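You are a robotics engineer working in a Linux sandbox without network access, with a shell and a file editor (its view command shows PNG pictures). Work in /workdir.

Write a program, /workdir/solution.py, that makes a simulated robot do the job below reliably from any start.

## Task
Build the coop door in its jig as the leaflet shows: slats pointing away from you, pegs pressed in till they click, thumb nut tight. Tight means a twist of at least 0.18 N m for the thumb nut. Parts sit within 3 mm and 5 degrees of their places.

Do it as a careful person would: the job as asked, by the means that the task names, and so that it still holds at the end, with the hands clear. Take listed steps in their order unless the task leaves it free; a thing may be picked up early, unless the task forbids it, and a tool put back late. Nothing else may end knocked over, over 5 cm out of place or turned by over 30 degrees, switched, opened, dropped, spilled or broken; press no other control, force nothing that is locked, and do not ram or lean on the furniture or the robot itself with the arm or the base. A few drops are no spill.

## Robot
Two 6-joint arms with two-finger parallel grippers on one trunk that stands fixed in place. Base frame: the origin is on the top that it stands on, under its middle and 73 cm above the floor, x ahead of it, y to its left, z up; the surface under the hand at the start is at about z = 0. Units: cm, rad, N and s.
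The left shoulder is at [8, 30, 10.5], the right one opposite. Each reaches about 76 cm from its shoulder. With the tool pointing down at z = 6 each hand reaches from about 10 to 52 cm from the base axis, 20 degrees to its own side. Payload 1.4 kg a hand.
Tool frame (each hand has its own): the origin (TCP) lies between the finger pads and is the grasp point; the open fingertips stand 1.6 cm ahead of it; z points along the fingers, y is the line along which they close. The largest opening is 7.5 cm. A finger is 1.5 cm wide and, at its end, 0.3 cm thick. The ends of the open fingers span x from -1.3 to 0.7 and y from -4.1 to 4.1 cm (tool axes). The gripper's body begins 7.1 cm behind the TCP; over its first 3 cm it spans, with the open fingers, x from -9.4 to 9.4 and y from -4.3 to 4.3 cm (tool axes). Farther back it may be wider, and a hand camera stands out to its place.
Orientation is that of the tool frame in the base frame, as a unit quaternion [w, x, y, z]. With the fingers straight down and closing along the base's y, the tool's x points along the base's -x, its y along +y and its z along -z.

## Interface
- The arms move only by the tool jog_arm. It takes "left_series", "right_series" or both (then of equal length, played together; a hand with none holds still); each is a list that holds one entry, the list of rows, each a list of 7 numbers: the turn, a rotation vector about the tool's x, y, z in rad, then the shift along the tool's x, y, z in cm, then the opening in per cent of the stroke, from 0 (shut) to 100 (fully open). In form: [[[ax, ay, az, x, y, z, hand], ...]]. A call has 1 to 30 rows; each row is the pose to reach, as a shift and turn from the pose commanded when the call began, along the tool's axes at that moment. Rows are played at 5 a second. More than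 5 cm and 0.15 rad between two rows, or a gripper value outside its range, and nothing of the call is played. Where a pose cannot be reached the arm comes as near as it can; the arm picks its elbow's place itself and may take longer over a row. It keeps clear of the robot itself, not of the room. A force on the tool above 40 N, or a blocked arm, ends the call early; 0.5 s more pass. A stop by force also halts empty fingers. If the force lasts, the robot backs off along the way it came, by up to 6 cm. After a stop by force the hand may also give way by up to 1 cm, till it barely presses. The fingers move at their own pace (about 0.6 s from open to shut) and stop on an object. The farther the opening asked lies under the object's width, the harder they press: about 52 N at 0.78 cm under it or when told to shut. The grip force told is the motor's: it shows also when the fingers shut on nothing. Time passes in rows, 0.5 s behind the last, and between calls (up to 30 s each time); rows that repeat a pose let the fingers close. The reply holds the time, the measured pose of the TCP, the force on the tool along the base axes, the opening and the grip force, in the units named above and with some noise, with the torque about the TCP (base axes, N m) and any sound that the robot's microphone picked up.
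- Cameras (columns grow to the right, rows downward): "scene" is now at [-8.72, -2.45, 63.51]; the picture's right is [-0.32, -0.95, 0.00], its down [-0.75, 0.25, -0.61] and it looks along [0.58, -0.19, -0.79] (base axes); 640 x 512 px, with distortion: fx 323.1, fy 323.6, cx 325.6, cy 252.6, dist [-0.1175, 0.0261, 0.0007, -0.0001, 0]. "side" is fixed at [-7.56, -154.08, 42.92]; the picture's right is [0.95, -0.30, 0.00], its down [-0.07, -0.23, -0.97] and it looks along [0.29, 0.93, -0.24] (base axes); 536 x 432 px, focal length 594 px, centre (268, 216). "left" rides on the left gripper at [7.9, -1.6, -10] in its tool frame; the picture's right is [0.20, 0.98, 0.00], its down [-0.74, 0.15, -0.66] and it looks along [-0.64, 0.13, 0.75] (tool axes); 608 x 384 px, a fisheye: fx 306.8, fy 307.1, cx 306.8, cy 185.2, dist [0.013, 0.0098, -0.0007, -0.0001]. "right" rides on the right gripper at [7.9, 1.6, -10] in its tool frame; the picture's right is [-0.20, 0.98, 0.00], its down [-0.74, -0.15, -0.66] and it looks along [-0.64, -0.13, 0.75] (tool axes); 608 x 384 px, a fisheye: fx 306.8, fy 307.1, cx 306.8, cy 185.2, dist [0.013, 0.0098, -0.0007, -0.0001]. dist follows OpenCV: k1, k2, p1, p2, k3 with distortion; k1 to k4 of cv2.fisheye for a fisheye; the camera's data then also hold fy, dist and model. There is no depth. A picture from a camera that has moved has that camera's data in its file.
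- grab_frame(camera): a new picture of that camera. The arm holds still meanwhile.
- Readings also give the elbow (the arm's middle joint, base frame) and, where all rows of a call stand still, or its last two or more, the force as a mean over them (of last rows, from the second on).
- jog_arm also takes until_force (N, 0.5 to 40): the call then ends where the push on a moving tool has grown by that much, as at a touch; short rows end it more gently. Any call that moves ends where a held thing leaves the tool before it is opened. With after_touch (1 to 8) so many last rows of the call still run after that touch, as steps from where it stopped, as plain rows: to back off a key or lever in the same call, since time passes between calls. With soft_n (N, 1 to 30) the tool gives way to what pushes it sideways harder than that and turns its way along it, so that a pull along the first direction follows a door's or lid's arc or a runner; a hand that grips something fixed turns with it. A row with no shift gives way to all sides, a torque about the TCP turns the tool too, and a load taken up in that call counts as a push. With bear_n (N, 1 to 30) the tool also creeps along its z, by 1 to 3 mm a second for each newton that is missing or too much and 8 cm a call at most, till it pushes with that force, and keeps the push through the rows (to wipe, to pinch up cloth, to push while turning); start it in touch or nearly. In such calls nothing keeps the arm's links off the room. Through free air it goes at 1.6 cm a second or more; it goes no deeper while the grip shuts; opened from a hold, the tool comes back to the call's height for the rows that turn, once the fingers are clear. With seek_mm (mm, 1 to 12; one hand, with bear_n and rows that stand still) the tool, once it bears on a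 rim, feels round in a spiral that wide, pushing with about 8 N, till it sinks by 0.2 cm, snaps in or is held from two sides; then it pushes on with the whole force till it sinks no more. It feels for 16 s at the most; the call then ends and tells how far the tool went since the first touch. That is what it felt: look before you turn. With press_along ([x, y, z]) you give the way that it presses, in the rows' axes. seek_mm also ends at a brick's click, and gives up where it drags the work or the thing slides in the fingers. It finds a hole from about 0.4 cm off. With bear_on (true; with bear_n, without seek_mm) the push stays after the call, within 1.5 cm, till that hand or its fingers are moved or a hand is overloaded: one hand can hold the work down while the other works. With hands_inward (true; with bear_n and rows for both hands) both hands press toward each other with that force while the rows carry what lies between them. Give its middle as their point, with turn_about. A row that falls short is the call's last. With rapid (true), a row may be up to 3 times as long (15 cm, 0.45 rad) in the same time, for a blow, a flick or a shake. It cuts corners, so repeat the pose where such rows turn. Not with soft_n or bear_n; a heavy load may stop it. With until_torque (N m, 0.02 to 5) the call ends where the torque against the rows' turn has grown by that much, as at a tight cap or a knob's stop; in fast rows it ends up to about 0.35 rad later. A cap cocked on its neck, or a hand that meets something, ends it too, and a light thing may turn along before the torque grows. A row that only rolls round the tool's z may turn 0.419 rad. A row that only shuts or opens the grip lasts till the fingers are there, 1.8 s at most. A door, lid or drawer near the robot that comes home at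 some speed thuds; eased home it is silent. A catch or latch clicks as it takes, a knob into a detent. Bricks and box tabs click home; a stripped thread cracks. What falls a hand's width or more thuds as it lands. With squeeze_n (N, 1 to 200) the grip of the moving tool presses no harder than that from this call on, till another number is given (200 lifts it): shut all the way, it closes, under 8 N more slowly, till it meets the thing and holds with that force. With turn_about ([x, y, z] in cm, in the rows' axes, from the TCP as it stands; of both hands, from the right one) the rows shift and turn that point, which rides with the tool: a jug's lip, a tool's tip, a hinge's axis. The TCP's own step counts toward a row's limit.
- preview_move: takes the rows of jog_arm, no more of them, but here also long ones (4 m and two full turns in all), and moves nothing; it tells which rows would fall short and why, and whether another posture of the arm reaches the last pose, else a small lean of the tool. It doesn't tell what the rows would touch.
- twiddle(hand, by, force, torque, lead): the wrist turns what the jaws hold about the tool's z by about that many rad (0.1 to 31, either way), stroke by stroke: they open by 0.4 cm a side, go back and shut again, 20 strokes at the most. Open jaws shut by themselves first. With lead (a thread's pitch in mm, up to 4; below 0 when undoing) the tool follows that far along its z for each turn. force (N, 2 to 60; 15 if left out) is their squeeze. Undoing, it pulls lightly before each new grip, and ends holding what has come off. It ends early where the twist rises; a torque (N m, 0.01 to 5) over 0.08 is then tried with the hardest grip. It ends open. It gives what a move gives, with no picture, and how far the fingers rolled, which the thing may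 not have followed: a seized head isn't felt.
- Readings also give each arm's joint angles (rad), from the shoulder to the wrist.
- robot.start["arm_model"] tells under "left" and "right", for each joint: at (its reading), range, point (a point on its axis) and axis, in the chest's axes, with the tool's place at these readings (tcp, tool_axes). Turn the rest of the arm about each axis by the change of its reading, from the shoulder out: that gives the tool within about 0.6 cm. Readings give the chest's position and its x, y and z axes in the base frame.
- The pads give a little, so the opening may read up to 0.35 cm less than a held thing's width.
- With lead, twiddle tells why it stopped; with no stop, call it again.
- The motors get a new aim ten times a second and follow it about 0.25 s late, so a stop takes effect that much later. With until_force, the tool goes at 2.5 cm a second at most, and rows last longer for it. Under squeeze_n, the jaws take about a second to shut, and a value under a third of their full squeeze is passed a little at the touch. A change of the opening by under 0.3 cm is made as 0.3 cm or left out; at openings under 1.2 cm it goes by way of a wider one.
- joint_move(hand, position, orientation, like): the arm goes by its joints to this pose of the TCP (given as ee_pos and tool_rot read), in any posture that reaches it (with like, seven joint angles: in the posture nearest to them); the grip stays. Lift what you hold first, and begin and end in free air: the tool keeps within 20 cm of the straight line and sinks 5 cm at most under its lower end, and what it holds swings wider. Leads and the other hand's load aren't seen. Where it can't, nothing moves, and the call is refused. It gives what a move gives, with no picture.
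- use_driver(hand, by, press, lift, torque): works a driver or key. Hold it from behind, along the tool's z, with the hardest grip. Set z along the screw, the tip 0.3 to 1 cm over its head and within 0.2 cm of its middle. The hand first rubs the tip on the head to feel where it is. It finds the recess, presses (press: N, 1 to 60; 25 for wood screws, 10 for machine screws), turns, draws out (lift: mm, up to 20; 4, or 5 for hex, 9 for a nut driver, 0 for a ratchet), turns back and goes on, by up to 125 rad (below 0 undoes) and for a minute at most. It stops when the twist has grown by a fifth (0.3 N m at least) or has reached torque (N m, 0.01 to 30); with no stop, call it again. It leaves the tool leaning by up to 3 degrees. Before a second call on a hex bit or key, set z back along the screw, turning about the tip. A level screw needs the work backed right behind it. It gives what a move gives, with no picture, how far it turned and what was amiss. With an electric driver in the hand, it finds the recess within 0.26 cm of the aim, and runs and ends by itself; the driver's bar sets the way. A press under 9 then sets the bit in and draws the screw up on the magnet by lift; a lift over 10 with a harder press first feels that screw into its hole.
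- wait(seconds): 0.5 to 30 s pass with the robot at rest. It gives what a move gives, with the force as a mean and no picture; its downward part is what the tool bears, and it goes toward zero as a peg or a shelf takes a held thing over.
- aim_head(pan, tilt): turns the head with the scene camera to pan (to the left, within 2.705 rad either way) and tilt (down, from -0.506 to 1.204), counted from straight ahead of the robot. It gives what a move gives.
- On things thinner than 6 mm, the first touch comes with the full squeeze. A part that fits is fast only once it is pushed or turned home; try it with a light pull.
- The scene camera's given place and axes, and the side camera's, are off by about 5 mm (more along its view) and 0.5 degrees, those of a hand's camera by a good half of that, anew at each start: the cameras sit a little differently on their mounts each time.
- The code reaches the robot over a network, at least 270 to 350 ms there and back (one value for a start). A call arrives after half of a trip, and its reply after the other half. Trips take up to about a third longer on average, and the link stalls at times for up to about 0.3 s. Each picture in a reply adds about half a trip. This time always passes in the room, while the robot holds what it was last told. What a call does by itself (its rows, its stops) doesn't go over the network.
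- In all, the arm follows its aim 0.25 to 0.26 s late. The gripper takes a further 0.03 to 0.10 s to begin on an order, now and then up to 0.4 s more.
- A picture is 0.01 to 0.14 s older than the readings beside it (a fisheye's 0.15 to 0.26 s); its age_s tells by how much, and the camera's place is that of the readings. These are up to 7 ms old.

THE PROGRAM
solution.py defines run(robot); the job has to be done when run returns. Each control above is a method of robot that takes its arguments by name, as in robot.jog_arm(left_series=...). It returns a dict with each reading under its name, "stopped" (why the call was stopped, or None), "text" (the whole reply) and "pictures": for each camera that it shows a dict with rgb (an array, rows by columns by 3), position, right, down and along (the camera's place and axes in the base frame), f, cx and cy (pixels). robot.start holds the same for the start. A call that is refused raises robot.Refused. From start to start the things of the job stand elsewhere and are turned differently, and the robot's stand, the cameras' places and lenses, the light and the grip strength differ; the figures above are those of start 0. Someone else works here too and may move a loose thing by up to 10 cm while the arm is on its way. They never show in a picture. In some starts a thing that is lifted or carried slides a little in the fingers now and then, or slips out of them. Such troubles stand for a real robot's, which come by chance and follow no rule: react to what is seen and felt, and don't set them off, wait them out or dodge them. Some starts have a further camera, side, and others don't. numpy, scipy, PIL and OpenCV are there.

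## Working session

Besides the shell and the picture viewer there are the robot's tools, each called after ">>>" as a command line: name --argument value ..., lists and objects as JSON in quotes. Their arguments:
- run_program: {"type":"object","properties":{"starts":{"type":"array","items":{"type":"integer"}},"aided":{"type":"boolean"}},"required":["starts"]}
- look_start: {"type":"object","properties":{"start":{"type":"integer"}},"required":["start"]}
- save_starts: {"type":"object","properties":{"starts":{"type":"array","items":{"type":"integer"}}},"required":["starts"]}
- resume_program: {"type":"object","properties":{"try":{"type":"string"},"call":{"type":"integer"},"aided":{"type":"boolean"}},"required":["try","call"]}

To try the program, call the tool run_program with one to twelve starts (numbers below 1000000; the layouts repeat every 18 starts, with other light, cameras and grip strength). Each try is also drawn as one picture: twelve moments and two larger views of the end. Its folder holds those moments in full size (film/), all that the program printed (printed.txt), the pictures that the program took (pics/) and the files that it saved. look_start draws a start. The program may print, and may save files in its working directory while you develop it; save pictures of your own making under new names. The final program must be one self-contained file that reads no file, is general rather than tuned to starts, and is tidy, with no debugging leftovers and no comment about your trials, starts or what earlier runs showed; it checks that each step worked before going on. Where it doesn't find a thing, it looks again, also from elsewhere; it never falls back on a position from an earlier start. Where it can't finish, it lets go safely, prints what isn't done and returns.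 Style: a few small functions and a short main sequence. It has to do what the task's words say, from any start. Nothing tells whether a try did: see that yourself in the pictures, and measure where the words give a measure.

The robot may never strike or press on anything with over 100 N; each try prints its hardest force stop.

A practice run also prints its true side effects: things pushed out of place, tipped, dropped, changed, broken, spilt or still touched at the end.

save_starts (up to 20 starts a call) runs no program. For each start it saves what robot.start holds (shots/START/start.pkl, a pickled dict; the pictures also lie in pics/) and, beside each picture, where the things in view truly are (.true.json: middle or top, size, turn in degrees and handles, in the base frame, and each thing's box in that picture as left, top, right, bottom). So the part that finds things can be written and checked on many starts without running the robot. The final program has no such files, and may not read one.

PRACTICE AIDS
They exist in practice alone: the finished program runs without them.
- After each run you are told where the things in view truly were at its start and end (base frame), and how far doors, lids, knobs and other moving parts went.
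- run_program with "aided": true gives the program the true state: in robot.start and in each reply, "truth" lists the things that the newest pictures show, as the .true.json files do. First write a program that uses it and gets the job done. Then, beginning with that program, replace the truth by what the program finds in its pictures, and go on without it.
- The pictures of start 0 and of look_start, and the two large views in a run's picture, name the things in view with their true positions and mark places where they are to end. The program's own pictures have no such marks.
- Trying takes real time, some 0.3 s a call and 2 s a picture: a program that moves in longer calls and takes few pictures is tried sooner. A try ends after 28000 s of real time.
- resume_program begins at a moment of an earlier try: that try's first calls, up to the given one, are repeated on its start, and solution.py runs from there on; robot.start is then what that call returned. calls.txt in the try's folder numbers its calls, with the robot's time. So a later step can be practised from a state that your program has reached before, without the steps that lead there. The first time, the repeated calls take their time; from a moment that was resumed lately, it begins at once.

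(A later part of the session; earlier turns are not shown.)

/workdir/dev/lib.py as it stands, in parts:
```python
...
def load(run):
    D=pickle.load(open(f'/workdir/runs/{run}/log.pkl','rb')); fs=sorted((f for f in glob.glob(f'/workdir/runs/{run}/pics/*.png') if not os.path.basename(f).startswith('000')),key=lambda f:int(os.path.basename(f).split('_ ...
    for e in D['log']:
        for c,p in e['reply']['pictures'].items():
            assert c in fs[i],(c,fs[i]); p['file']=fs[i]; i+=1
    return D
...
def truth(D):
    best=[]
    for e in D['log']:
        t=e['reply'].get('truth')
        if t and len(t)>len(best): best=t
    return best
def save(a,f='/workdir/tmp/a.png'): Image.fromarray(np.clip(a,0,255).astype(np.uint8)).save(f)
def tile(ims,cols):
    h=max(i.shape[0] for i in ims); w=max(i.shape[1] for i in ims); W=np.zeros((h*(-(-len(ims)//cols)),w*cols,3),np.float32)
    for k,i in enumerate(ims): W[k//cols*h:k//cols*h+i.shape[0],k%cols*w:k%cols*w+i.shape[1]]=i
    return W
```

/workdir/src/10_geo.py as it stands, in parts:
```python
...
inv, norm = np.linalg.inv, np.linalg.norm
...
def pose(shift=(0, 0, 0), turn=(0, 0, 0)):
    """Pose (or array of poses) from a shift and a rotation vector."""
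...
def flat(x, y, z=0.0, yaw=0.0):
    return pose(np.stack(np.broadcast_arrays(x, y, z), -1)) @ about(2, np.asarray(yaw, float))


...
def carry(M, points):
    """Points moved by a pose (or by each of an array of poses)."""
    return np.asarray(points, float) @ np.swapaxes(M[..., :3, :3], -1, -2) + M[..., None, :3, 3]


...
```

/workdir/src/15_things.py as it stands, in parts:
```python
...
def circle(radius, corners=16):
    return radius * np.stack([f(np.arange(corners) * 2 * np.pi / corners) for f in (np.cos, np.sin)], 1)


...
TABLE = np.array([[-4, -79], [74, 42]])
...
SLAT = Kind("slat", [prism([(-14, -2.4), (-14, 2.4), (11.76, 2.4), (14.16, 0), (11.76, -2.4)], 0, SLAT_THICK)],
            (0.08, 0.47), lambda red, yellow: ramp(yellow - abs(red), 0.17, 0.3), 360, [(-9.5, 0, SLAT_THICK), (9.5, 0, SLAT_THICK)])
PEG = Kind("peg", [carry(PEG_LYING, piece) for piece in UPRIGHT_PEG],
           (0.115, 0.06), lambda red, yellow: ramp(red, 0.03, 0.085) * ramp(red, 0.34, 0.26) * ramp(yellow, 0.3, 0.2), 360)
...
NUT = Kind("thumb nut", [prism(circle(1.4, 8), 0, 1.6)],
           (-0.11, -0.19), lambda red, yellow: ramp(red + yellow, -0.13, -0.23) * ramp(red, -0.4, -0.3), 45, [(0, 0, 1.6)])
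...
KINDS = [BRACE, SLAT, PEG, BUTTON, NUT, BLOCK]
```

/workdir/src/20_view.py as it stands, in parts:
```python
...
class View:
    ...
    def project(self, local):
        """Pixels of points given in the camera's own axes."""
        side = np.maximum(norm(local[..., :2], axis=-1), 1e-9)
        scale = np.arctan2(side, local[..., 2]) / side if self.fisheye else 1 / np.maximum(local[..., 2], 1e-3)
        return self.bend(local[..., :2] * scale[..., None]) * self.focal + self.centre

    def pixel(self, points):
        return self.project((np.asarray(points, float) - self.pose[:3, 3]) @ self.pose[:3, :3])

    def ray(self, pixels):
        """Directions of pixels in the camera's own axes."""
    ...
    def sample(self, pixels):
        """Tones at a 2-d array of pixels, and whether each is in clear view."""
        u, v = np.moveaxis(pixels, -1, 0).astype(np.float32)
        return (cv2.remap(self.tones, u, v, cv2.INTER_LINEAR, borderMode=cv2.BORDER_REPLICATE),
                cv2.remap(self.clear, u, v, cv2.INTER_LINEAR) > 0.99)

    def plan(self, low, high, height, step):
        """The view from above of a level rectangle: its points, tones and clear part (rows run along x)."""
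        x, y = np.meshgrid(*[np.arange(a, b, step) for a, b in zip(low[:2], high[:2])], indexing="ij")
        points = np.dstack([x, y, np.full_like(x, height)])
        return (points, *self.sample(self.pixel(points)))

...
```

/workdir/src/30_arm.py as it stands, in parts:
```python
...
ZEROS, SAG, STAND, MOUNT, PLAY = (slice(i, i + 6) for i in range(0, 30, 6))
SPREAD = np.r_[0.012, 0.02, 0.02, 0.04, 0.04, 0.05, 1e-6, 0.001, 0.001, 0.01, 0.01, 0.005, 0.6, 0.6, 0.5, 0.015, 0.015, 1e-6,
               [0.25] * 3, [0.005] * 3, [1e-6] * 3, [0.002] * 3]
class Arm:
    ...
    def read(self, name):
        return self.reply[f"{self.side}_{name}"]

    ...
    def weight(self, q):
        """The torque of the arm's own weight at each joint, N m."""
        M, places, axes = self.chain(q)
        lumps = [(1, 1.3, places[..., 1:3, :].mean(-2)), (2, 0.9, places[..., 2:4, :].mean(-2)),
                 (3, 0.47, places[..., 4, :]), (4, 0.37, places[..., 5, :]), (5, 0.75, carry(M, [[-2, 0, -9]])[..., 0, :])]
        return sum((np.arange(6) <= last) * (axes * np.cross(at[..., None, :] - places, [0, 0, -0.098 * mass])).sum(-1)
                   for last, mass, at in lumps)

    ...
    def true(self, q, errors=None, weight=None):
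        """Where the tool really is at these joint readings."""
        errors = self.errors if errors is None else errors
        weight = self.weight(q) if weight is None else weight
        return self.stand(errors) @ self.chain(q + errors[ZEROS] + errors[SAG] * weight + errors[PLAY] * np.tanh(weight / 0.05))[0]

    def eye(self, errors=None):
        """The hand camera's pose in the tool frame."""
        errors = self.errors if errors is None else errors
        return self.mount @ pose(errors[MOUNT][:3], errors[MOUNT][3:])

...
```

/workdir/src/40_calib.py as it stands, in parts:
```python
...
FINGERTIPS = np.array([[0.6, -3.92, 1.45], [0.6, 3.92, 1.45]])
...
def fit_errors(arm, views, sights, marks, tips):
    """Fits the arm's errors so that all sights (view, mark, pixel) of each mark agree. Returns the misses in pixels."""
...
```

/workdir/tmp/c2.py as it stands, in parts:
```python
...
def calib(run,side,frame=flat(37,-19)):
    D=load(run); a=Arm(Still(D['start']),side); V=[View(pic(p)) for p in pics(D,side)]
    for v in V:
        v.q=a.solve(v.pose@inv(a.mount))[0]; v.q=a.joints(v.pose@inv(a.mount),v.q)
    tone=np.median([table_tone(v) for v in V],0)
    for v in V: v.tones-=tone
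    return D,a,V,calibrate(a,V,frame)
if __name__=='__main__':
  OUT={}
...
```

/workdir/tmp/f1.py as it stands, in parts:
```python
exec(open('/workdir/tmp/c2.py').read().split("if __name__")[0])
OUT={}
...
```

View /workdir/tmp/a.png

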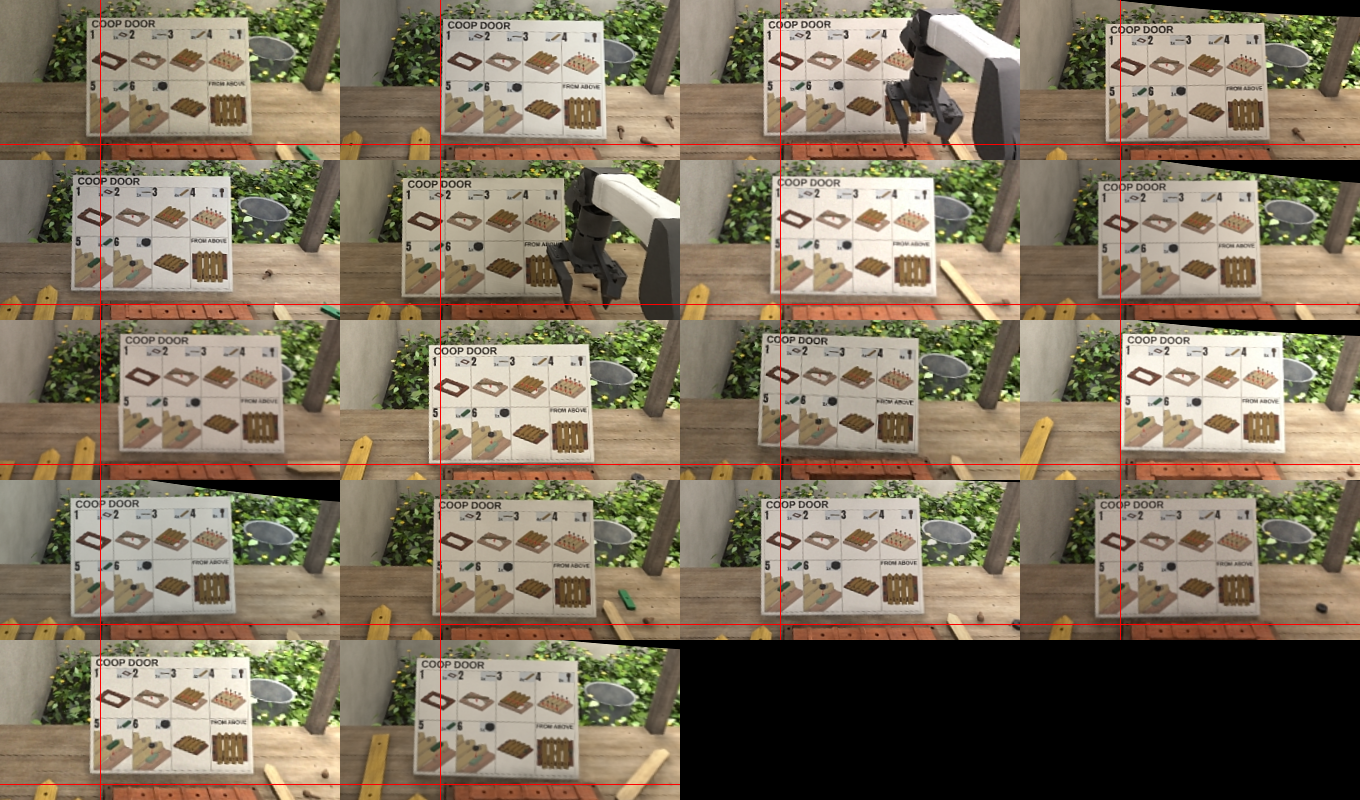

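```bash
cd /workdir && cat > tmp/c8.py <<'E'
exec(open('/workdir/tmp/c2.py').read().split("if __name__")[0])
run=sys.argv[1]; side=sys.argv[2]
D,a,V,(marks,S,m,tips)=calib(run,side); e=a.errors
print('z',np.degrees(e[ZEROS]),'sag',np.degrees(e[SAG]),'stand',e[12:15],np.degrees(e[15:17]),'mount',e[18:21],np.degrees(e[21:24]))
print(np.c_[np.arange(len(marks)),marks,np.bincount(S[:,1].astype(int),minlength=len(marks))][8:])
for t in truth(D):
    if 'slat' in t['name']: print(carry(flat(*t['centre'][:2],0,t['yaw']+90),SLAT.holes).ravel())
ims=[]
for i,v in enumerate(V):
    im=v.rgb.copy()
    for s,mm in zip(S,m):
        if s[0]==i: cv2.circle(im,(int(s[2]),int(s[3])),7,(0,255,0) if mm<1.5 else (255,0,0),2); cv2.putText(im,str(int(s[1])),(int(s[2])+8,int(s[3])),0,.7,(0,0,255),2)
    ims.append(cv2.resize(im,None,fx=.65,fy=.65,interpolation=cv2.INTER_AREA))
save(tile(ims,4))
E
python3 tmp/c8.py 009_start16 left
```

```text
z [ 0.    0.36 -2.46  8.64  0.47  5.27] sag [ 0.    0.05 -0.01  0.52  0.35 -0.  ] stand [-0.   -0.   -1.34] [ 0.95 -0.37] mount [0.22 0.19 0.19] [0.17 0.11 0.14]
[[ 8.   40.49  5.01  1.2   9.  ]
 [ 9.   46.15 12.55  1.2  10.  ]
 [10.   39.74 22.45  1.2   6.  ]
 [11.   21.55  5.77  1.2   4.  ]
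 [12.   27.06 12.43  1.2   6.  ]
 [13.   43.11 35.91  0.    5.  ]
 [14.   43.23 31.74  1.2   7.  ]
 [15.   50.29 35.98  0.    7.  ]
 [16.    7.42 35.96  0.    1.  ]
 [17.   14.61 36.02  0.    1.  ]
 [18.   24.29 35.26  1.2   4.  ]
 [19.   20.67 20.12  1.2   3.  ]
 [20.   16.37 40.74  2.2   1.  ]
 [21.   57.51 35.97  0.    2.  ]
 [22.   21.47 40.81  2.2   1.  ]]
[24.01  6.3   1.2  42.99  5.3   1.2 ]
[29.7 12.9  1.2 48.7 12.9  1.2]
[42.05 22.69  1.2  23.15 20.71  1.2 ]
[45.56 32.05  1.2  26.84 35.35  1.2 ]
```

View /workdir/tmp/a.png

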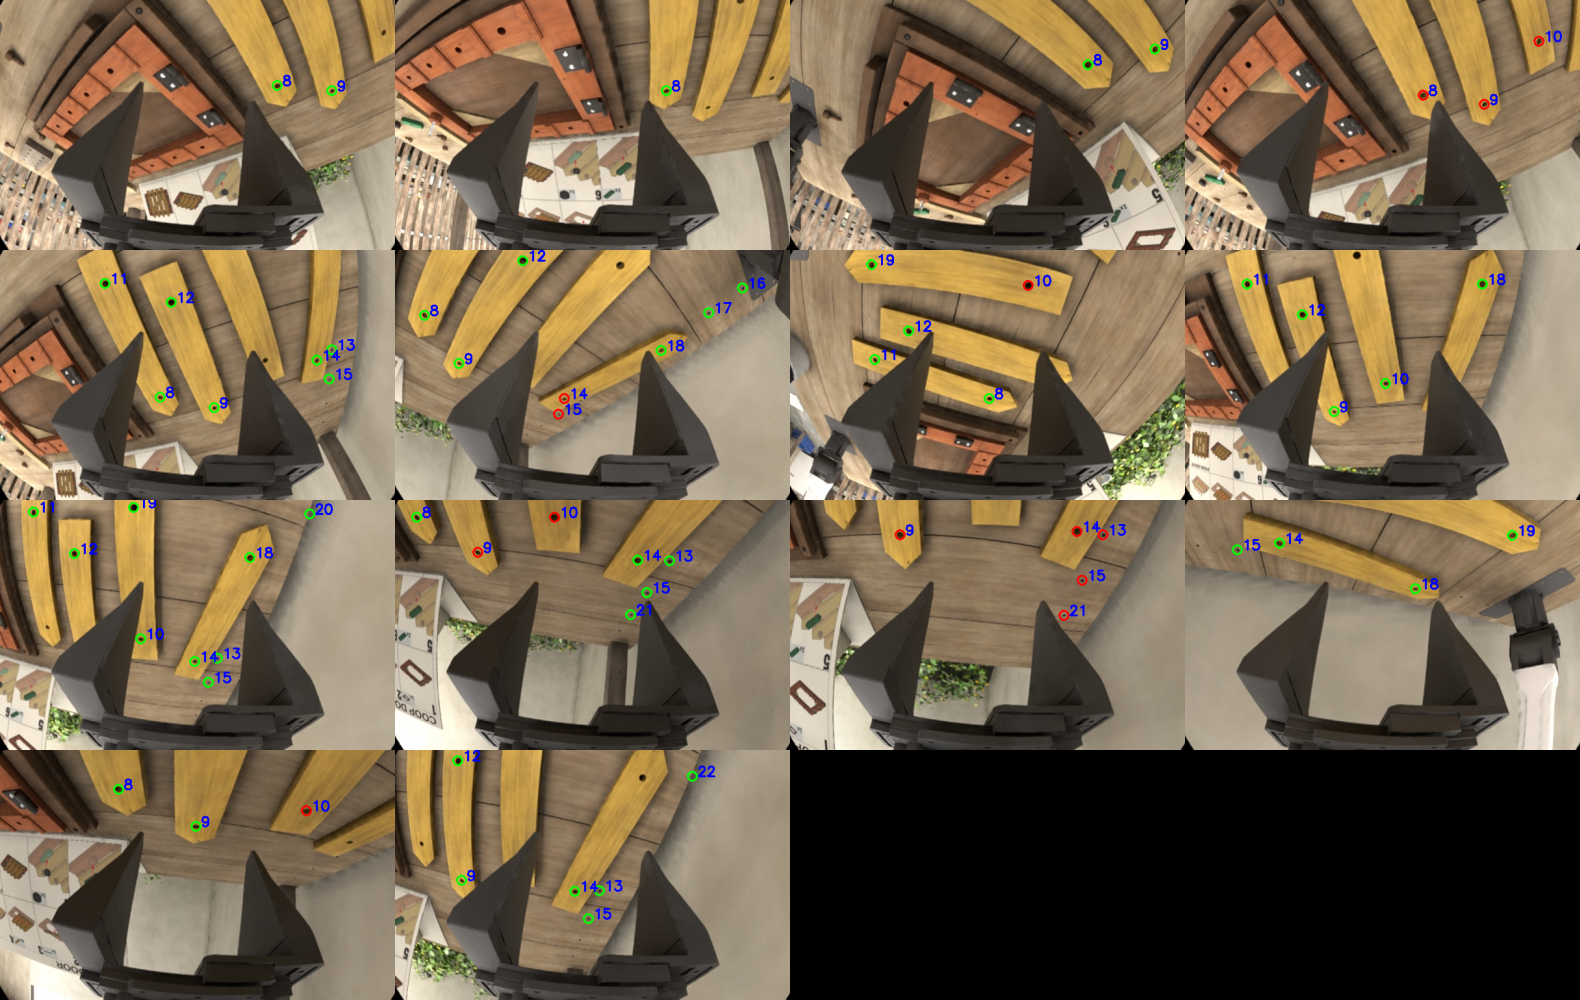

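```bash
cd /workdir && cat > tmp/c9.py <<'E'
exec(open('/workdir/tmp/c2.py').read().split("if __name__")[0])
S0=SPREAD.copy()
for run,side in (('009_start16','left'),('009_start2','left'),('009_start16','right')):
  SPREAD[:]=S0
  D,a,V,(marks,S,m,tips)=calib(run,side); e0=a.errors.copy(); multi=np.bincount(S[:,1].astype(int))[S[:,1].astype(int)]>1
  for name,idx,val in [('base',[0],.012),('zeros',range(1,6),.15),('stand',range(12,15),3),('tilt',[15,16],.1),('sag23',[7,8],.02),('sag456',[9,10,11],.05),('play23',[25,26],.01),('play456',[27,28,29],.02),('mount',range(18,21),1),('mountr',range(21,24),.05)]:
    SPREAD[:]=S0; SPREAD[list(idx)]=val; a.errors=e0.copy()
    for _ in range(2): m=fit_errors(a,V,S,marks.copy(),tips)
    e=a.errors; print(run,side,name,'med %.2f p90 %.2f'%(np.median(m[multi]),np.percentile(m[multi],90)),np.degrees(e[ZEROS]),np.degrees(e[7:11]),e[12:15],np.degrees(e[15:17]),e[18:21],np.degrees(e[21:24]),np.degrees(e[25:]))
E
python3 tmp/c9.py
```

```text
009_start16 left base med 0.75 p90 3.19 [ 0.    0.36 -2.46  8.64  0.47  5.27] [ 0.05 -0.01  0.52  0.35] [-0.   -0.   -1.34] [ 0.95 -0.37] [0.22 0.19 0.19] [0.17 0.11 0.14] [ 0.   -0.    0.21 -0.02 -0.01]
009_start16 left zeros med 0.88 p90 2.79 [-0.    0.82 -3.68  9.56  0.45  5.23] [0.03 0.02 0.63 0.29] [ 0.   -0.   -1.73] [ 0.9  -0.52] [0.22 0.18 0.22] [0.15 0.12 0.14] [-0.    0.    0.19 -0.03 -0.  ]
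009_start16 left stand med 0.80 p90 2.99 [ 0.    0.31 -3.02  9.28  0.45  5.23] [ 0.05 -0.01  0.62  0.33] [-0.   -0.   -1.69] [ 0.92 -0.45] [0.22 0.18 0.21] [0.13 0.11 0.13] [-0.   -0.    0.19 -0.02 -0.01]
009_start16 left tilt med 0.73 p90 3.16 [-0.    0.37 -2.46  8.64  0.47  5.27] [ 0.05 -0.01  0.52  0.37] [-0.   -0.   -1.34] [ 0.98 -0.39] [0.22 0.19 0.19] [0.18 0.11 0.13] [-0.   -0.    0.21 -0.01 -0.01]
009_start16 left sag23 med 0.76 p90 3.16 [ 0.    0.11 -2.24  8.64  0.47  5.27] [ 0.07 -0.03  0.55  0.38] [ 0.   -0.   -1.35] [ 0.97 -0.31] [0.22 0.19 0.2 ] [0.18 0.11 0.14] [-0.    0.    0.22 -0.02 -0.01]
009_start16 left sag456 med 0.75 p90 3.12 [ 0.    0.36 -2.43  8.64  0.47  5.27] [ 0.06 -0.01  0.55  1.18] [-0.   -0.   -1.35] [ 0.97 -0.43] [0.22 0.19 0.2 ] [0.21 0.1  0.14] [ 0.   -0.    0.21 -0.08 -0.01]
009_start16 left play23 med 0.75 p90 3.13 [-0.    0.34 -2.07  8.72  0.47  5.27] [ 0.05 -0.    0.53  0.35] [-0.    0.   -1.37] [ 0.94 -0.39] [0.22 0.19 0.19] [0.17 0.11 0.13] [ 0.08 -0.52  0.21 -0.02 -0.01]
009_start16 left play456 med 0.85 p90 3.11 [ 0.    0.27 -2.32  8.49  0.48  5.28] [ 0.06 -0.    0.47  0.37] [-0.    0.   -1.27] [ 0.98 -0.36] [0.22 0.19 0.19] [0.19 0.11 0.14] [-0.   -0.    0.24 -0.01 -0.38]
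009_start16 left mount med 0.74 p90 3.18 [ 0.    0.35 -2.46  8.65  0.47  5.29] [ 0.05 -0.01  0.53  0.36] [ 0.    0.   -1.34] [ 0.95 -0.38] [0.22 0.19 0.2 ] [0.19 0.09 0.15] [ 0.   -0.    0.21 -0.02 -0.01]
009_start16 left mountr med 0.78 p90 3.19 [ 0.    0.32 -2.45  8.61  0.46  5.33] [ 0.05 -0.    0.53  0.37] [-0.    0.   -1.32] [ 0.97 -0.36] [0.22 0.2  0.2 ] [0.22 0.1  0.2 ] [-0.    0.    0.21 -0.01 -0.01]
009_start2 left base med 0.30 p90 0.52 [ 0.    0.02  0.22 -1.41  0.63  2.12] [0.05 0.01 0.15 0.21] [ 0.   -0.   -0.29] [ 0.   -0.96] [-0.07  0.1  -0.14] [-0.1  -0.08 -0.06] [ 0.    0.   -0.01  0.01  0.01]
009_start2 left zeros med 0.31 p90 0.51 [ 0.    0.01  0.39 -1.57  0.63  2.14] [0.05 0.   0.14 0.21] [-0.   -0.   -0.22] [ 0.   -0.95] [-0.06  0.1  -0.15] [-0.1  -0.08 -0.05] [ 0.    0.   -0.01  0.01  0.01]
009_start2 left stand med 0.30 p90 0.52 [ 0.   -0.01  0.06 -1.22  0.62  2.11] [0.05 0.01 0.17 0.2 ] [ 0.    0.   -0.39] [-0.   -0.98] [-0.07  0.09 -0.14] [-0.12 -0.08 -0.06] [-0.   -0.   -0.02  0.01  0.01]
009_start2 left tilt med 0.29 p90 0.52 [-0.    0.28  0.18 -1.43  0.61  2.11] [0.05 0.01 0.16 0.23] [-0.    0.   -0.31] [-0.04 -1.15] [-0.06  0.1  -0.14] [-0.1  -0.08 -0.07] [ 0.   -0.   -0.02  0.01  0.01]
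009_start2 left sag23 med 0.31 p90 0.52 [ 0.   -0.25  0.1  -1.4   0.63  2.1 ] [0.07 0.05 0.09 0.24] [ 0.    0.   -0.31] [ 0.01 -0.9 ] [-0.07  0.1  -0.13] [-0.09 -0.07 -0.06] [ 0.   -0.   -0.    0.01  0.01]
009_start2 left sag456 med 0.30 p90 0.50 [-0.    0.03  0.23 -1.41  0.62  2.12] [0.05 0.01 0.17 0.77] [ 0.   0.  -0.3] [ 0.03 -1.  ] [-0.06  0.1  -0.14] [-0.09 -0.09 -0.06] [ 0.    0.   -0.02 -0.03  0.01]
009_start2 left play23 med 0.31 p90 0.52 [-0.    0.02  0.18 -1.42  0.63  2.12] [0.05 0.01 0.15 0.21] [ 0.    0.   -0.29] [ 0.   -0.96] [-0.07  0.1  -0.14] [-0.1  -0.08 -0.06] [ 0.    0.05 -0.01  0.01  0.01]
009_start2 left play456 med 0.28 p90 0.53 [-0.    0.03  0.14 -1.32  0.62  2.11] [0.05 0.01 0.17 0.18] [ 0.   -0.   -0.32] [-0.02 -0.94] [-0.07  0.09 -0.14] [-0.11 -0.07 -0.05] [-0.    0.   -0.02  0.02  0.48]
009_start2 left mount med 0.31 p90 0.51 [ 0.    0.03  0.24 -1.44  0.63  2.12] [0.05 0.01 0.14 0.2 ] [ 0.    0.   -0.28] [ 0.   -0.95] [-0.07  0.1  -0.15] [-0.1  -0.07 -0.06] [ 0.    0.   -0.01  0.01  0.01]
009_start2 left mountr med 0.31 p90 0.52 [-0.    0.04  0.21 -1.4   0.62  2.11] [0.05 0.01 0.14 0.2 ] [ 0.   -0.   -0.31] [-0.   -0.96] [-0.06  0.09 -0.15] [-0.13 -0.08 -0.07] [-0.   -0.   -0.01  0.01  0.01]
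009_start16 right base med 0.38 p90 1.20 [-0.05  0.59 -0.16 -1.37 -0.41  5.26] [ 0.04 -0.02  0.46  0.84] [-0.66 -0.41 -0.43] [-0.19 -1.63] [-0.03 -0.13  0.25] [-0.03  0.11 -0.01] [ 0.    0.    0.05  0.07 -0.02]
009_start16 right zeros med 0.38 p90 1.20 [-0.05  0.63 -0.17 -1.38 -0.41  5.28] [ 0.04 -0.02  0.45  0.84] [-0.66 -0.41 -0.42] [-0.2  -1.64] [-0.03 -0.13  0.25] [-0.04  0.12 -0.02] [-0.    0.    0.05  0.07 -0.01]
009_start16 right stand med 0.38 p90 1.22 [-0.05  0.6  -0.25 -1.28 -0.41  5.26] [ 0.04 -0.02  0.46  0.83] [-0.66 -0.41 -0.47] [-0.19 -1.63] [-0.03 -0.13  0.25] [-0.04  0.11 -0.01] [ 0.   -0.    0.05  0.07 -0.02]
009_start16 right tilt med 0.38 p90 1.24 [-0.06  0.64 -0.18 -1.36 -0.41  5.26] [ 0.04 -0.02  0.46  0.84] [-0.66 -0.4  -0.43] [-0.2  -1.67] [-0.02 -0.13  0.25] [-0.04  0.1  -0.01] [-0.   -0.    0.05  0.07 -0.01]
009_start16 right sag23 med 0.39 p90 1.22 [-0.03  0.6   0.4  -1.37 -0.4   5.27] [ 0.04 -0.13  0.62  0.81] [-0.65 -0.41 -0.43] [-0.18 -1.63] [-0.03 -0.14  0.25] [-0.05  0.11 -0.  ] [-0.    0.    0.05  0.07 -0.02]
009_start16 right sag456 med 0.39 p90 1.18 [-0.04  0.54 -0.11 -1.39 -0.4   5.27] [ 0.04 -0.02  0.48  0.98] [-0.65 -0.41 -0.42] [-0.18 -1.62] [-0.03 -0.14  0.26] [-0.01  0.1  -0.01] [-0.    0.    0.05  0.05 -0.01]
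009_start16 right play23 med 0.38 p90 1.20 [-0.05  0.48 -0.14 -1.37 -0.41  5.26] [ 0.04 -0.02  0.45  0.84] [-0.66 -0.41 -0.43] [-0.19 -1.63] [-0.03 -0.13  0.25] [-0.04  0.11 -0.01] [ 0.12 -0.03  0.05  0.07 -0.02]
009_start16 right play456 med 0.37 p90 1.17 [-0.05  0.57 -0.13 -1.4  -0.41  5.26] [ 0.04 -0.02  0.45  0.82] [-0.66 -0.41 -0.42] [-0.19 -1.62] [-0.03 -0.13  0.25] [-0.02  0.1  -0.01] [-0.   -0.    0.05  0.08 -0.08]
009_start16 right mount med 0.38 p90 1.22 [-0.05  0.58 -0.17 -1.36 -0.41  5.26] [ 0.04 -0.02  0.46  0.85] [-0.66 -0.41 -0.43] [-0.19 -1.63] [-0.03 -0.14  0.25] [-0.03  0.11 -0.01] [ 0.    0.    0.05  0.07 -0.02]
009_start16 right mountr med 0.38 p90 1.21 [-0.05  0.59 -0.17 -1.36 -0.41  5.31] [ 0.04 -0.02  0.46  0.84] [-0.66 -0.41 -0.43] [-0.19 -1.63] [-0.04 -0.13  0.25] [-0.04  0.14 -0.05] [ 0.   -0.    0.05  0.07 -0.02]
```

```bash
cd /workdir && cat > tmp/c10.py <<'E'
exec(open('/workdir/tmp/c2.py').read().split("if __name__")[0])
import copy
def test(run,side):
  D,a,V,(marks,S,m,tips)=calib(run,side); e0=a.errors.copy(); multi=np.bincount(S[:,1].astype(int))[S[:,1].astype(int)]>1
  S=S[multi]; which,mark,px=S[:,0].astype(int),S[:,1].astype(int),S[:,2:]; q=np.array([v.q for v in V]); W=a.weight(q); lens=V[0]; free=np.unique(mark[mark>=8]); P0=a.points.copy(); H0=a.home.copy(); A0=a.axes.copy()
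  EX={'none':0,'gain':6,'sin':12,'links':5,'tool':3,'toolrot':3,'lens':3,'axes':4,'height':len(marks),'perview4':len(V),'perview1':len(V),'perview2':len(V),'perview5':len(V),'perview6':len(V)}
  for name,n in EX.items():
    mk=marks.copy()
    def miss(x):
        e=x[:30]*SPREAD; y=x[30:]; qq=q.copy(); a.points=P0.copy(); a.home=H0.copy(); a.axes=A0.copy(); L=copy.copy(lens); h=mk[:,2].copy()
        if name=='gain': qq=q+0.05*y*(q-q.mean(0))
        if name=='sin': qq=q+0.03*(y[:6]*np.sin(q)+y[6:]*np.cos(q))
        if name=='links':
            for k,(i,j) in enumerate([(1,2),(2,3),(3,4),(4,5)]):
                d=(P0[j]-P0[i])/norm(P0[j]-P0[i])*y[k]; a.points[j:]+=d; a.home[:3,3]+=d
            a.home=a.home@pose([0,0,y[4]])
        if name=='tool': a.home=H0@pose(y)
        if name=='toolrot': a.home=H0@pose(turn=.05*y)
        if name=='axes':
            for k,i in enumerate((2,3,4,5)):
                d=np.cross(A0[i],[.3,.5,.8]); a.axes[i]=A0[i]+.02*y[k]*d; a.axes[i]/=norm(a.axes[i])
        if name=='lens': L.focal=lens.focal*(1+.02*y[0]); L.centre=lens.centre+3*y[1:]
        if name=='height': h=h+.3*y*(np.arange(len(h))>=8)
        if name.startswith('perview'): qq=q+.01*y[:,None]*(np.arange(1,7)==int(name[-1]))
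        eyes=(a.true(qq,e,W)@a.eye(e))[which]; way=np.einsum('nij,nj->ni',eyes[:,:3,:3],L.ray(px)); far=(h[mark]-eyes[:,2,3])/way[:,2]; sh=1/far**4; M=mk.copy(); M[:,2]=h
        for ax in(0,1): M[free,ax]=np.bincount(mark,sh*(eyes[:,ax,3]+far*way[:,ax]))[free]/np.bincount(mark,sh)[free]
        return L.project(np.einsum('nji,nj->ni',eyes[:,:3,:3],M[mark]-eyes[:,:3,3]))-px,(L.project(carry(inv(a.eye(e)),FINGERTIPS))-tips)
    def res(x):
        m,t=miss(x); m=m/(1+(norm(m,axis=1,keepdims=True)/2)**2)**.25; return np.r_[m.ravel()/.5,t.ravel()/.5,x]
    r=least_squares(res,np.r_[e0/SPREAD,np.zeros(n)],max_nfev=12); m=norm(miss(r.x)[0],axis=1)
    print(run,side,'%-9s cost %.0f med %.2f p90 %.2f'%(name,r.cost,np.median(m),np.percentile(m,90)),r.x[30:] if n<15 else '',flush=True)
  a.points=P0
for run,side in (('009_start16','left'),('009_start16','right'),('009_start8','right'),('009_start17','right')): test(run,side)
E
timeout 570 python3 tmp/c10.py
```

```text
009_start16 left none      cost 230 med 1.05 p90 2.48 []
009_start16 left gain      cost 212 med 0.93 p90 2.56 [ 0.33  0.34  0.08  0.31 -0.02 -0.04]
009_start16 left sin       cost 180 med 0.65 p90 1.88 [ 0.27  0.41 -1.95  0.84 -0.72  0.06 -0.41  0.29 -0.1  -0.1   0.11  0.14]
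009_start16 left links     cost 200 med 0.90 p90 1.70 [-0.33  0.14 -1.35 -0.21  0.32]
009_start16 left tool      cost 229 med 1.05 p90 2.30 [ 0.05  0.01 -0.16]
009_start16 left toolrot   cost 229 med 1.04 p90 2.48 [ 0.01  0.11 -0.12]
009_start16 left lens      cost 224 med 1.00 p90 2.43 [ 0.08  0.37 -1.17]
009_start16 left axes      cost 216 med 1.01 p90 2.17 [ 0.21  0.49 -0.2   0.24]
009_start16 left height    cost 194 med 0.88 p90 2.10 
009_start16 left perview4  cost 78 med 0.52 p90 1.10 [ 0.24  0.22  0.64 -0.17 -0.22 -0.06 -0.08  0.05 -0.36 -0.54  2.21 -0.32 -0.43 -0.48]
009_start16 left perview1  cost 205 med 0.70 p90 2.45 [ 0.74  1.07  0.46  0.42 -0.1  -0.11 -0.05 -0.05 -0.58 -0.57 -0.45 -0.44  0.28 -0.61]
009_start16 left perview2  cost 116 med 0.62 p90 1.20 [ 0.61  1.28  0.73 -0.88 -0.02  0.53 -0.82  0.23 -0.71 -0.35 -0.    0.06  0.98 -1.29]
009_start16 left perview5  cost 174 med 0.68 p90 1.90 [ 0.55  0.25  0.66  1.19  0.82  0.36 -0.3  -0.16 -0.59 -1.03 -0.99  0.73 -0.47 -0.99]
009_start16 left perview6  cost 163 med 0.73 p90 1.49 [-1.07  0.17 -0.3  -2.1  -0.26  0.09 -0.1  -0.02  0.22  0.63  2.15 -0.42  1.21  0.16]
009_start16 right none      cost 112 med 0.37 p90 0.97 []
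009_start16 right gain      cost 110 med 0.36 p90 0.89 [ 0.02  0.27  0.05 -0.06 -0.02 -0.01]
009_start16 right sin       cost 100 med 0.31 p90 0.75 [ 0.01  0.6  -0.13 -0.4  -0.56 -0.03 -0.05  0.84 -0.04 -0.43 -0.   -0.03]
009_start16 right links     cost 106 med 0.37 p90 0.96 [ 0.08 -0.16  0.09 -0.4   0.26]
009_start16 right tool      cost 107 med 0.36 p90 0.91 [-0.06  0.07 -0.11]
009_start16 right toolrot   cost 109 med 0.36 p90 0.98 [ 0.02 -0.05 -0.3 ]
009_start16 right lens      cost 111 med 0.38 p90 1.00 [-0.03 -0.45 -0.35]
009_start16 right axes      cost 109 med 0.39 p90 1.02 [-0.03  0.1  -0.1   0.07]
009_start16 right height    cost 42 med 0.32 p90 0.54 
009_start16 right perview4  cost 100 med 0.29 p90 1.18 
009_start16 right perview1  cost 85 med 0.29 p90 0.85 
009_start16 right perview2  cost 96 med 0.34 p90 0.99 
009_start16 right perview5  cost 90 med 0.30 p90 0.80 
009_start16 right perview6  cost 93 med 0.36 p90 1.06 
009_start8 right none      cost 88 med 0.34 p90 0.90 []
009_start8 right gain      cost 84 med 0.32 p90 0.91 [ 0.03  0.1   0.02  0.04 -0.07  0.02]
009_start8 right sin       cost 83 med 0.31 p90 0.90 [-0.02  0.09 -0.15 -0.06  0.11  0.04 -0.07  0.27 -0.01 -0.31  0.09  0.04]
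009_start8 right links     cost 83 med 0.31 p90 0.94 [ 0.05  0.01  0.03  0.05 -0.27]
009_start8 right tool      cost 82 med 0.32 p90 0.92 [-0.06  0.01 -0.23]
009_start8 right toolrot   cost 88 med 0.33 p90 0.91 [ 0.06 -0.02 -0.04]
009_start8 right lens      cost 87 med 0.35 p90 0.88 [-0.08 -0.14 -0.22]
009_start8 right axes      cost 80 med 0.31 p90 0.74 [-0.05  0.16 -0.04  0.15]
009_start8 right height    cost 49 med 0.29 p90 0.66 
009_start8 right perview4  cost 78 med 0.30 p90 0.78 
009_start8 right perview1  cost 57 med 0.19 p90 0.47 
009_start8 right perview2  cost 84 med 0.35 p90 0.90 
009_start8 right perview5  cost 70 med 0.27 p90 0.63 
009_start8 right perview6  cost 74 med 0.29 p90 0.82 
009_start17 right none      cost 41 med 0.31 p90 0.56 []
009_start17 right gain      cost 39 med 0.30 p90 0.53 [-0.03  0.04  0.07  0.09  0.02  0.  ]
009_start17 right sin       cost 29 med 0.22 p90 0.45 [-0.09  0.18  0.11 -0.21 -0.53 -0.02  0.02  0.16 -0.13 -0.47 -0.05 -0.02]
009_start17 right links     cost 39 med 0.30 p90 0.55 [ 0.09 -0.03  0.21  0.14 -0.04]
009_start17 right tool      cost 37 med 0.30 p90 0.54 [0.   0.07 0.02]
009_start17 right toolrot   cost 37 med 0.30 p90 0.55 [ 0.09  0.03 -0.34]
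009_start17 right lens      cost 39 med 0.29 p90 0.54 [ 0.13 -0.52 -0.03]
009_start17 right axes      cost 38 med 0.28 p90 0.56 [ 0.07  0.11 -0.05  0.09]
009_start17 right height    cost 40 med 0.29 p90 0.54 
009_start17 right perview4  cost 29 med 0.23 p90 0.42 
009_start17 right perview1  cost 19 med 0.16 p90 0.33 
009_start17 right perview2  cost 32 med 0.27 p90 0.47 
009_start17 right perview5  cost 24 med 0.19 p90 0.38 
009_start17 right perview6  cost 31 med 0.25 p90 0.44 
```

```bash
cd /workdir && sed -e "s/for name,n in EX.items():/for name,n in [('height',len(marks))]:/" -e "s/r.x\[30:\] if n<15 else ''/[(k,marks[k].round(1).tolist(),round(.3*r.x[30+k],2),int((mark==k).sum())) for k in free]/" -e "s/(('009_start16','left'),/(('009_start2','right'),/" tmp/c10.py > tmp/c11.py && python3 tmp/c11.py | sed 's/np.int64//g; s/np.float64//g'
```

```text
009_start2 right height    cost 44 med 0.30 p90 0.60 [((10), [10.5, -57.0, 0.0], (-0.03), 5), ((11), [17.5, -57.1, -0.0], (0.02), 6), ((12), [25.8, -51.8, 2.2], (0.0), 7), ((13), [25.8, -59.4, 2.2], (0.01), 5), ((14), [25.8, -55.6, 2.2], (0.02), 6), ((15), [30.2, -55.6, 2.2], (0.04), 5), ((16), [30.2, -51.8, 2.2], (0.02), 6), ((17), [30.3, -59.4, 2.2], (0.05), 5), ((18), [38.6, -57.1, 0.0], (0.07), 5), ((19), [45.6, -57.1, 0.0], (0.08), 5), ((20), [52.7, -57.1, 0.0], (0.06), 4), ((22), [25.8, -63.3, 2.2], (0.03), 4), ((23), [30.3, -63.3, 2.2], (0.03), 5), ((24), [36.2, -68.8, 2.2], (-0.44), 5), ((25), [3.4, -57.0, -0.0], (-0.04), 4), ((26), [-3.6, -57.1, 0.0], (0.0), 2)]
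009_start16 right height    cost 42 med 0.32 p90 0.54 [((11), [10.4, -57.0, 0.0], (-0.05), 6), ((12), [17.5, -57.0, 0.0], (-0.03), 5), ((13), [25.8, -55.6, 2.2], (-0.01), 5), ((14), [25.8, -51.8, 2.2], (-0.02), 6), ((15), [30.2, -51.8, 2.2], (-0.01), 5), ((16), [30.2, -55.7, 2.2], (0.0), 5), ((17), [38.8, -61.8, 2.2], (-0.53), 7), ((18), [45.5, -57.1, 0.0], (0.03), 4), ((19), [52.6, -57.2, 0.0], (0.07), 4), ((20), [25.8, -63.3, 2.2], (0.02), 4), ((21), [25.8, -59.5, 2.2], (0.01), 4), ((22), [30.3, -63.3, 2.2], (0.06), 3), ((23), [30.1, -59.5, 2.2], (-0.04), 2), ((25), [38.6, -57.0, 0.0], (0.0), 2), ((26), [-3.6, -57.0, 0.0], (-0.12), 2), ((27), [3.4, -57.0, 0.0], (-0.04), 3)]
009_start8 right height    cost 49 med 0.29 p90 0.66 [((8), [37.8, -39.9, 2.2], (-0.54), 6), ((9), [36.9, 3.8, 1.2], (-0.07), 2), ((10), [56.0, 3.3, 1.2], (-0.23), 2), ((12), [10.5, -57.0, 0.0], (-0.05), 6), ((14), [17.5, -56.9, 0.0], (-0.03), 6), ((15), [25.8, -55.6, 2.2], (-0.04), 6), ((16), [25.8, -51.8, 2.2], (-0.03), 7), ((17), [30.2, -55.6, 2.2], (-0.04), 4), ((18), [30.2, -51.8, 2.2], (-0.03), 6), ((19), [45.5, -57.0, 0.0], (-0.0), 6), ((20), [25.7, -59.4, 2.2], (-0.01), 4), ((21), [25.7, -63.1, 2.2], (-0.01), 6), ((22), [30.2, -63.1, 2.2], (-0.01), 6), ((23), [30.2, -59.4, 2.2], (-0.03), 4), ((24), [3.5, -56.9, 0.0], (-0.06), 4), ((25), [37.5, -40.8, 2.2], (-0.47), 2), ((26), [-3.4, -56.9, 0.0], (0.06), 2)]
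009_start17 right height    cost 40 med 0.29 p90 0.54 [((11), [10.5, -57.0, 0.0], (-0.04), 5), ((12), [17.5, -57.0, 0.0], (-0.05), 6), ((13), [25.8, -59.4, 2.2], (-0.05), 6), ((14), [25.8, -55.6, 2.2], (-0.05), 6), ((15), [25.8, -51.8, 2.2], (-0.06), 7), ((16), [30.2, -51.8, 2.2], (-0.03), 6), ((17), [30.3, -59.4, 2.2], (-0.01), 5), ((18), [30.3, -55.6, 2.2], (-0.01), 4), ((19), [38.6, -57.0, -0.0], (-0.01), 6), ((20), [45.6, -57.0, 0.0], (-0.01), 6), ((21), [52.6, -56.9, 0.0], (0.01), 4), ((23), [25.8, -63.2, 2.2], (-0.03), 4), ((24), [30.2, -63.2, 2.2], (-0.04), 4), ((25), [3.5, -57.0, 0.0], (-0.05), 4), ((26), [-3.5, -57.0, 0.0], (-0.01), 2)]
```

```bash
cd /workdir && python3 - <<'E'
exec(open('dev/lib.py').read())
OUT=pickle.load(open('tmp/views.pkl','rb'))
OFF={'slat':90,'turn button':90}
def tp(T,kind): return [flat(*t['centre'][:2],0,t['yaw']+OFF.get(kind.name,0)) for t in T if t['name'].endswith(kind.name)]
for kind in KINDS:
    print(kind.name)
    for key,(V,T) in OUT.items():
        C=[]
        for v in V:
            pts,t,c=v.plan(*TABLE,0,.7); m=c&(np.abs(t[...,1:]).max(-1)<.03); 
            if m.sum()<50: continue
            l0=np.median(t[m][:,0])
            for M in tp(T,kind):
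                P=np.random.uniform(-.3,.3,(40,3))*[kind.length if kind is not PEG else 1,kind.width*(1.2 if kind is NUT else 1),0]+([-1.2,0,0] if kind is PEG else 0)+[0,0,kind.height*(.8 if kind is PEG else 1)]
                t,c=v.sample(v.pixel(carry(M,P))[None])
                if c.all() and (key[1]=='scene' or norm(M[:3,3]-v.pose[:3,3])<36): C.append(np.median(t[0],0)-[l0,0,0])
        if C and (key[1]!='left' or kind is SLAT): print('   ',key,len(C),np.median(C,0),np.percentile(np.array(C)[:,0],[5,95]))
E
```

```text
brace
    ('009_start2', 'right') 1 [ 0.17 -0.03  0.07] [0.17 0.17]
    ('009_start2', 'scene') 2 [ 0.3  -0.02  0.07] [0.29 0.31]
    ('009_start16', 'right') 2 [0.03 0.01 0.08] [-0.03  0.09]
    ('009_start16', 'scene') 2 [ 0.41 -0.04  0.06] [0.4  0.43]
    ('009_start17', 'scene') 2 [ 0.45 -0.    0.07] [0.45 0.45]
    ('009_start8', 'right') 4 [0.19 0.01 0.09] [0.13 0.26]
    ('009_start8', 'scene') 2 [0.36 0.   0.08] [0.35 0.38]
slat
    ('009_start2', 'left') 7 [0.11 0.08 0.46] [-0.03  0.24]
    ('009_start2', 'right') 1 [-0.27  0.08  0.47] [-0.27 -0.27]
    ('009_start2', 'scene') 8 [-0.18  0.09  0.48] [-0.31 -0.08]
    ('009_start16', 'left') 14 [0.07 0.07 0.46] [0.03 0.2 ]
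    ('009_start16', 'scene') 8 [-0.09  0.08  0.47] [-0.23 -0.02]
    ('009_start17', 'left') 8 [0.11 0.09 0.47] [0.07 0.22]
    ('009_start17', 'right') 2 [-0.25  0.1   0.47] [-0.3  -0.21]
    ('009_start17', 'scene') 8 [-0.08  0.09  0.47] [-0.17 -0.01]
    ('009_start8', 'left') 12 [0.04 0.08 0.47] [-0.05  0.17]
    ('009_start8', 'scene') 8 [-0.04  0.08  0.45] [-0.16  0.03]
peg
    ('009_start2', 'right') 28 [-0.43  0.11  0.07] [-0.71 -0.28]
    ('009_start2', 'scene') 12 [ 0.07 -0.02 -0.05] [-0.13  0.24]
    ('009_start16', 'right') 26 [-0.4   0.12  0.07] [-0.63 -0.15]
    ('009_start16', 'scene') 14 [0.17 0.02 0.01] [-0.32  0.38]
    ('009_start17', 'right') 34 [-0.39  0.11  0.06] [-0.6  -0.21]
    ('009_start17', 'scene') 16 [-0.06  0.08  0.06] [-0.59  0.5 ]
    ('009_start8', 'right') 43 [-0.43  0.12  0.07] [-0.58 -0.21]
    ('009_start8', 'scene') 14 [-0.29  0.08  0.04] [-0.45  0.57]
turn button
    ('009_start2', 'right') 3 [-0.21 -0.62  0.1 ] [-0.21 -0.11]
    ('009_start2', 'scene') 2 [-0.43 -0.12 -0.19] [-0.46 -0.4 ]
    ('009_start16', 'right') 6 [-0.35 -0.73  0.15] [-0.42 -0.27]
    ('009_start16', 'scene') 2 [ 0.01 -0.59  0.12] [-0.    0.03]
    ('009_start17', 'right') 1 [-0.23 -0.71  0.15] [-0.23 -0.23]
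    ('009_start17', 'scene') 2 [-0.05 -0.62  0.12] [-0.06 -0.05]
    ('009_start8', 'right') 2 [-0.36 -0.76  0.16] [-0.44 -0.28]
    ('009_start8', 'scene') 2 [ 0.48 -0.12 -0.18] [0.48 0.48]
thumb nut
    ('009_start2', 'right') 4 [-0.49 -0.11 -0.18] [-0.63 -0.39]
    ('009_start2', 'scene') 2 [-0.18 -0.02 -0.04] [-0.22 -0.15]
    ('009_start16', 'right') 4 [-0.63 -0.1  -0.19] [-0.74 -0.53]
    ('009_start16', 'scene') 2 [-0.2  -0.05 -0.1 ] [-0.24 -0.16]
    ('009_start17', 'right') 2 [-0.72 -0.11 -0.2 ] [-0.8  -0.63]
    ('009_start17', 'scene') 2 [-0.5  -0.11 -0.19] [-0.51 -0.49]
    ('009_start8', 'right') 5 [-0.53 -0.12 -0.2 ] [-0.65 -0.44]
    ('009_start8', 'scene') 1 [-0.48 -0.1  -0.19] [-0.48 -0.48]
peg block
    ('009_start2', 'right') 3 [-0.   -0.04 -0.09] [-0.01  0.02]
    ('009_start2', 'scene') 2 [ 0.08 -0.04 -0.09] [0.08 0.09]
    ('009_start16', 'right') 2 [ 0.   -0.04 -0.09] [-0.01  0.02]
    ('009_start16', 'scene') 2 [ 0.27 -0.05 -0.1 ] [0.26 0.29]
    ('009_start17', 'right') 3 [-0.04 -0.04 -0.09] [-0.08  0.04]
    ('009_start17', 'scene') 2 [ 0.22 -0.05 -0.1 ] [0.22 0.22]
    ('009_start8', 'right') 3 [-0.04 -0.04 -0.09] [-0.1   0.03]
    ('009_start8', 'scene') 2 [ 0.11 -0.05 -0.1 ] [0.09 0.12]
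```

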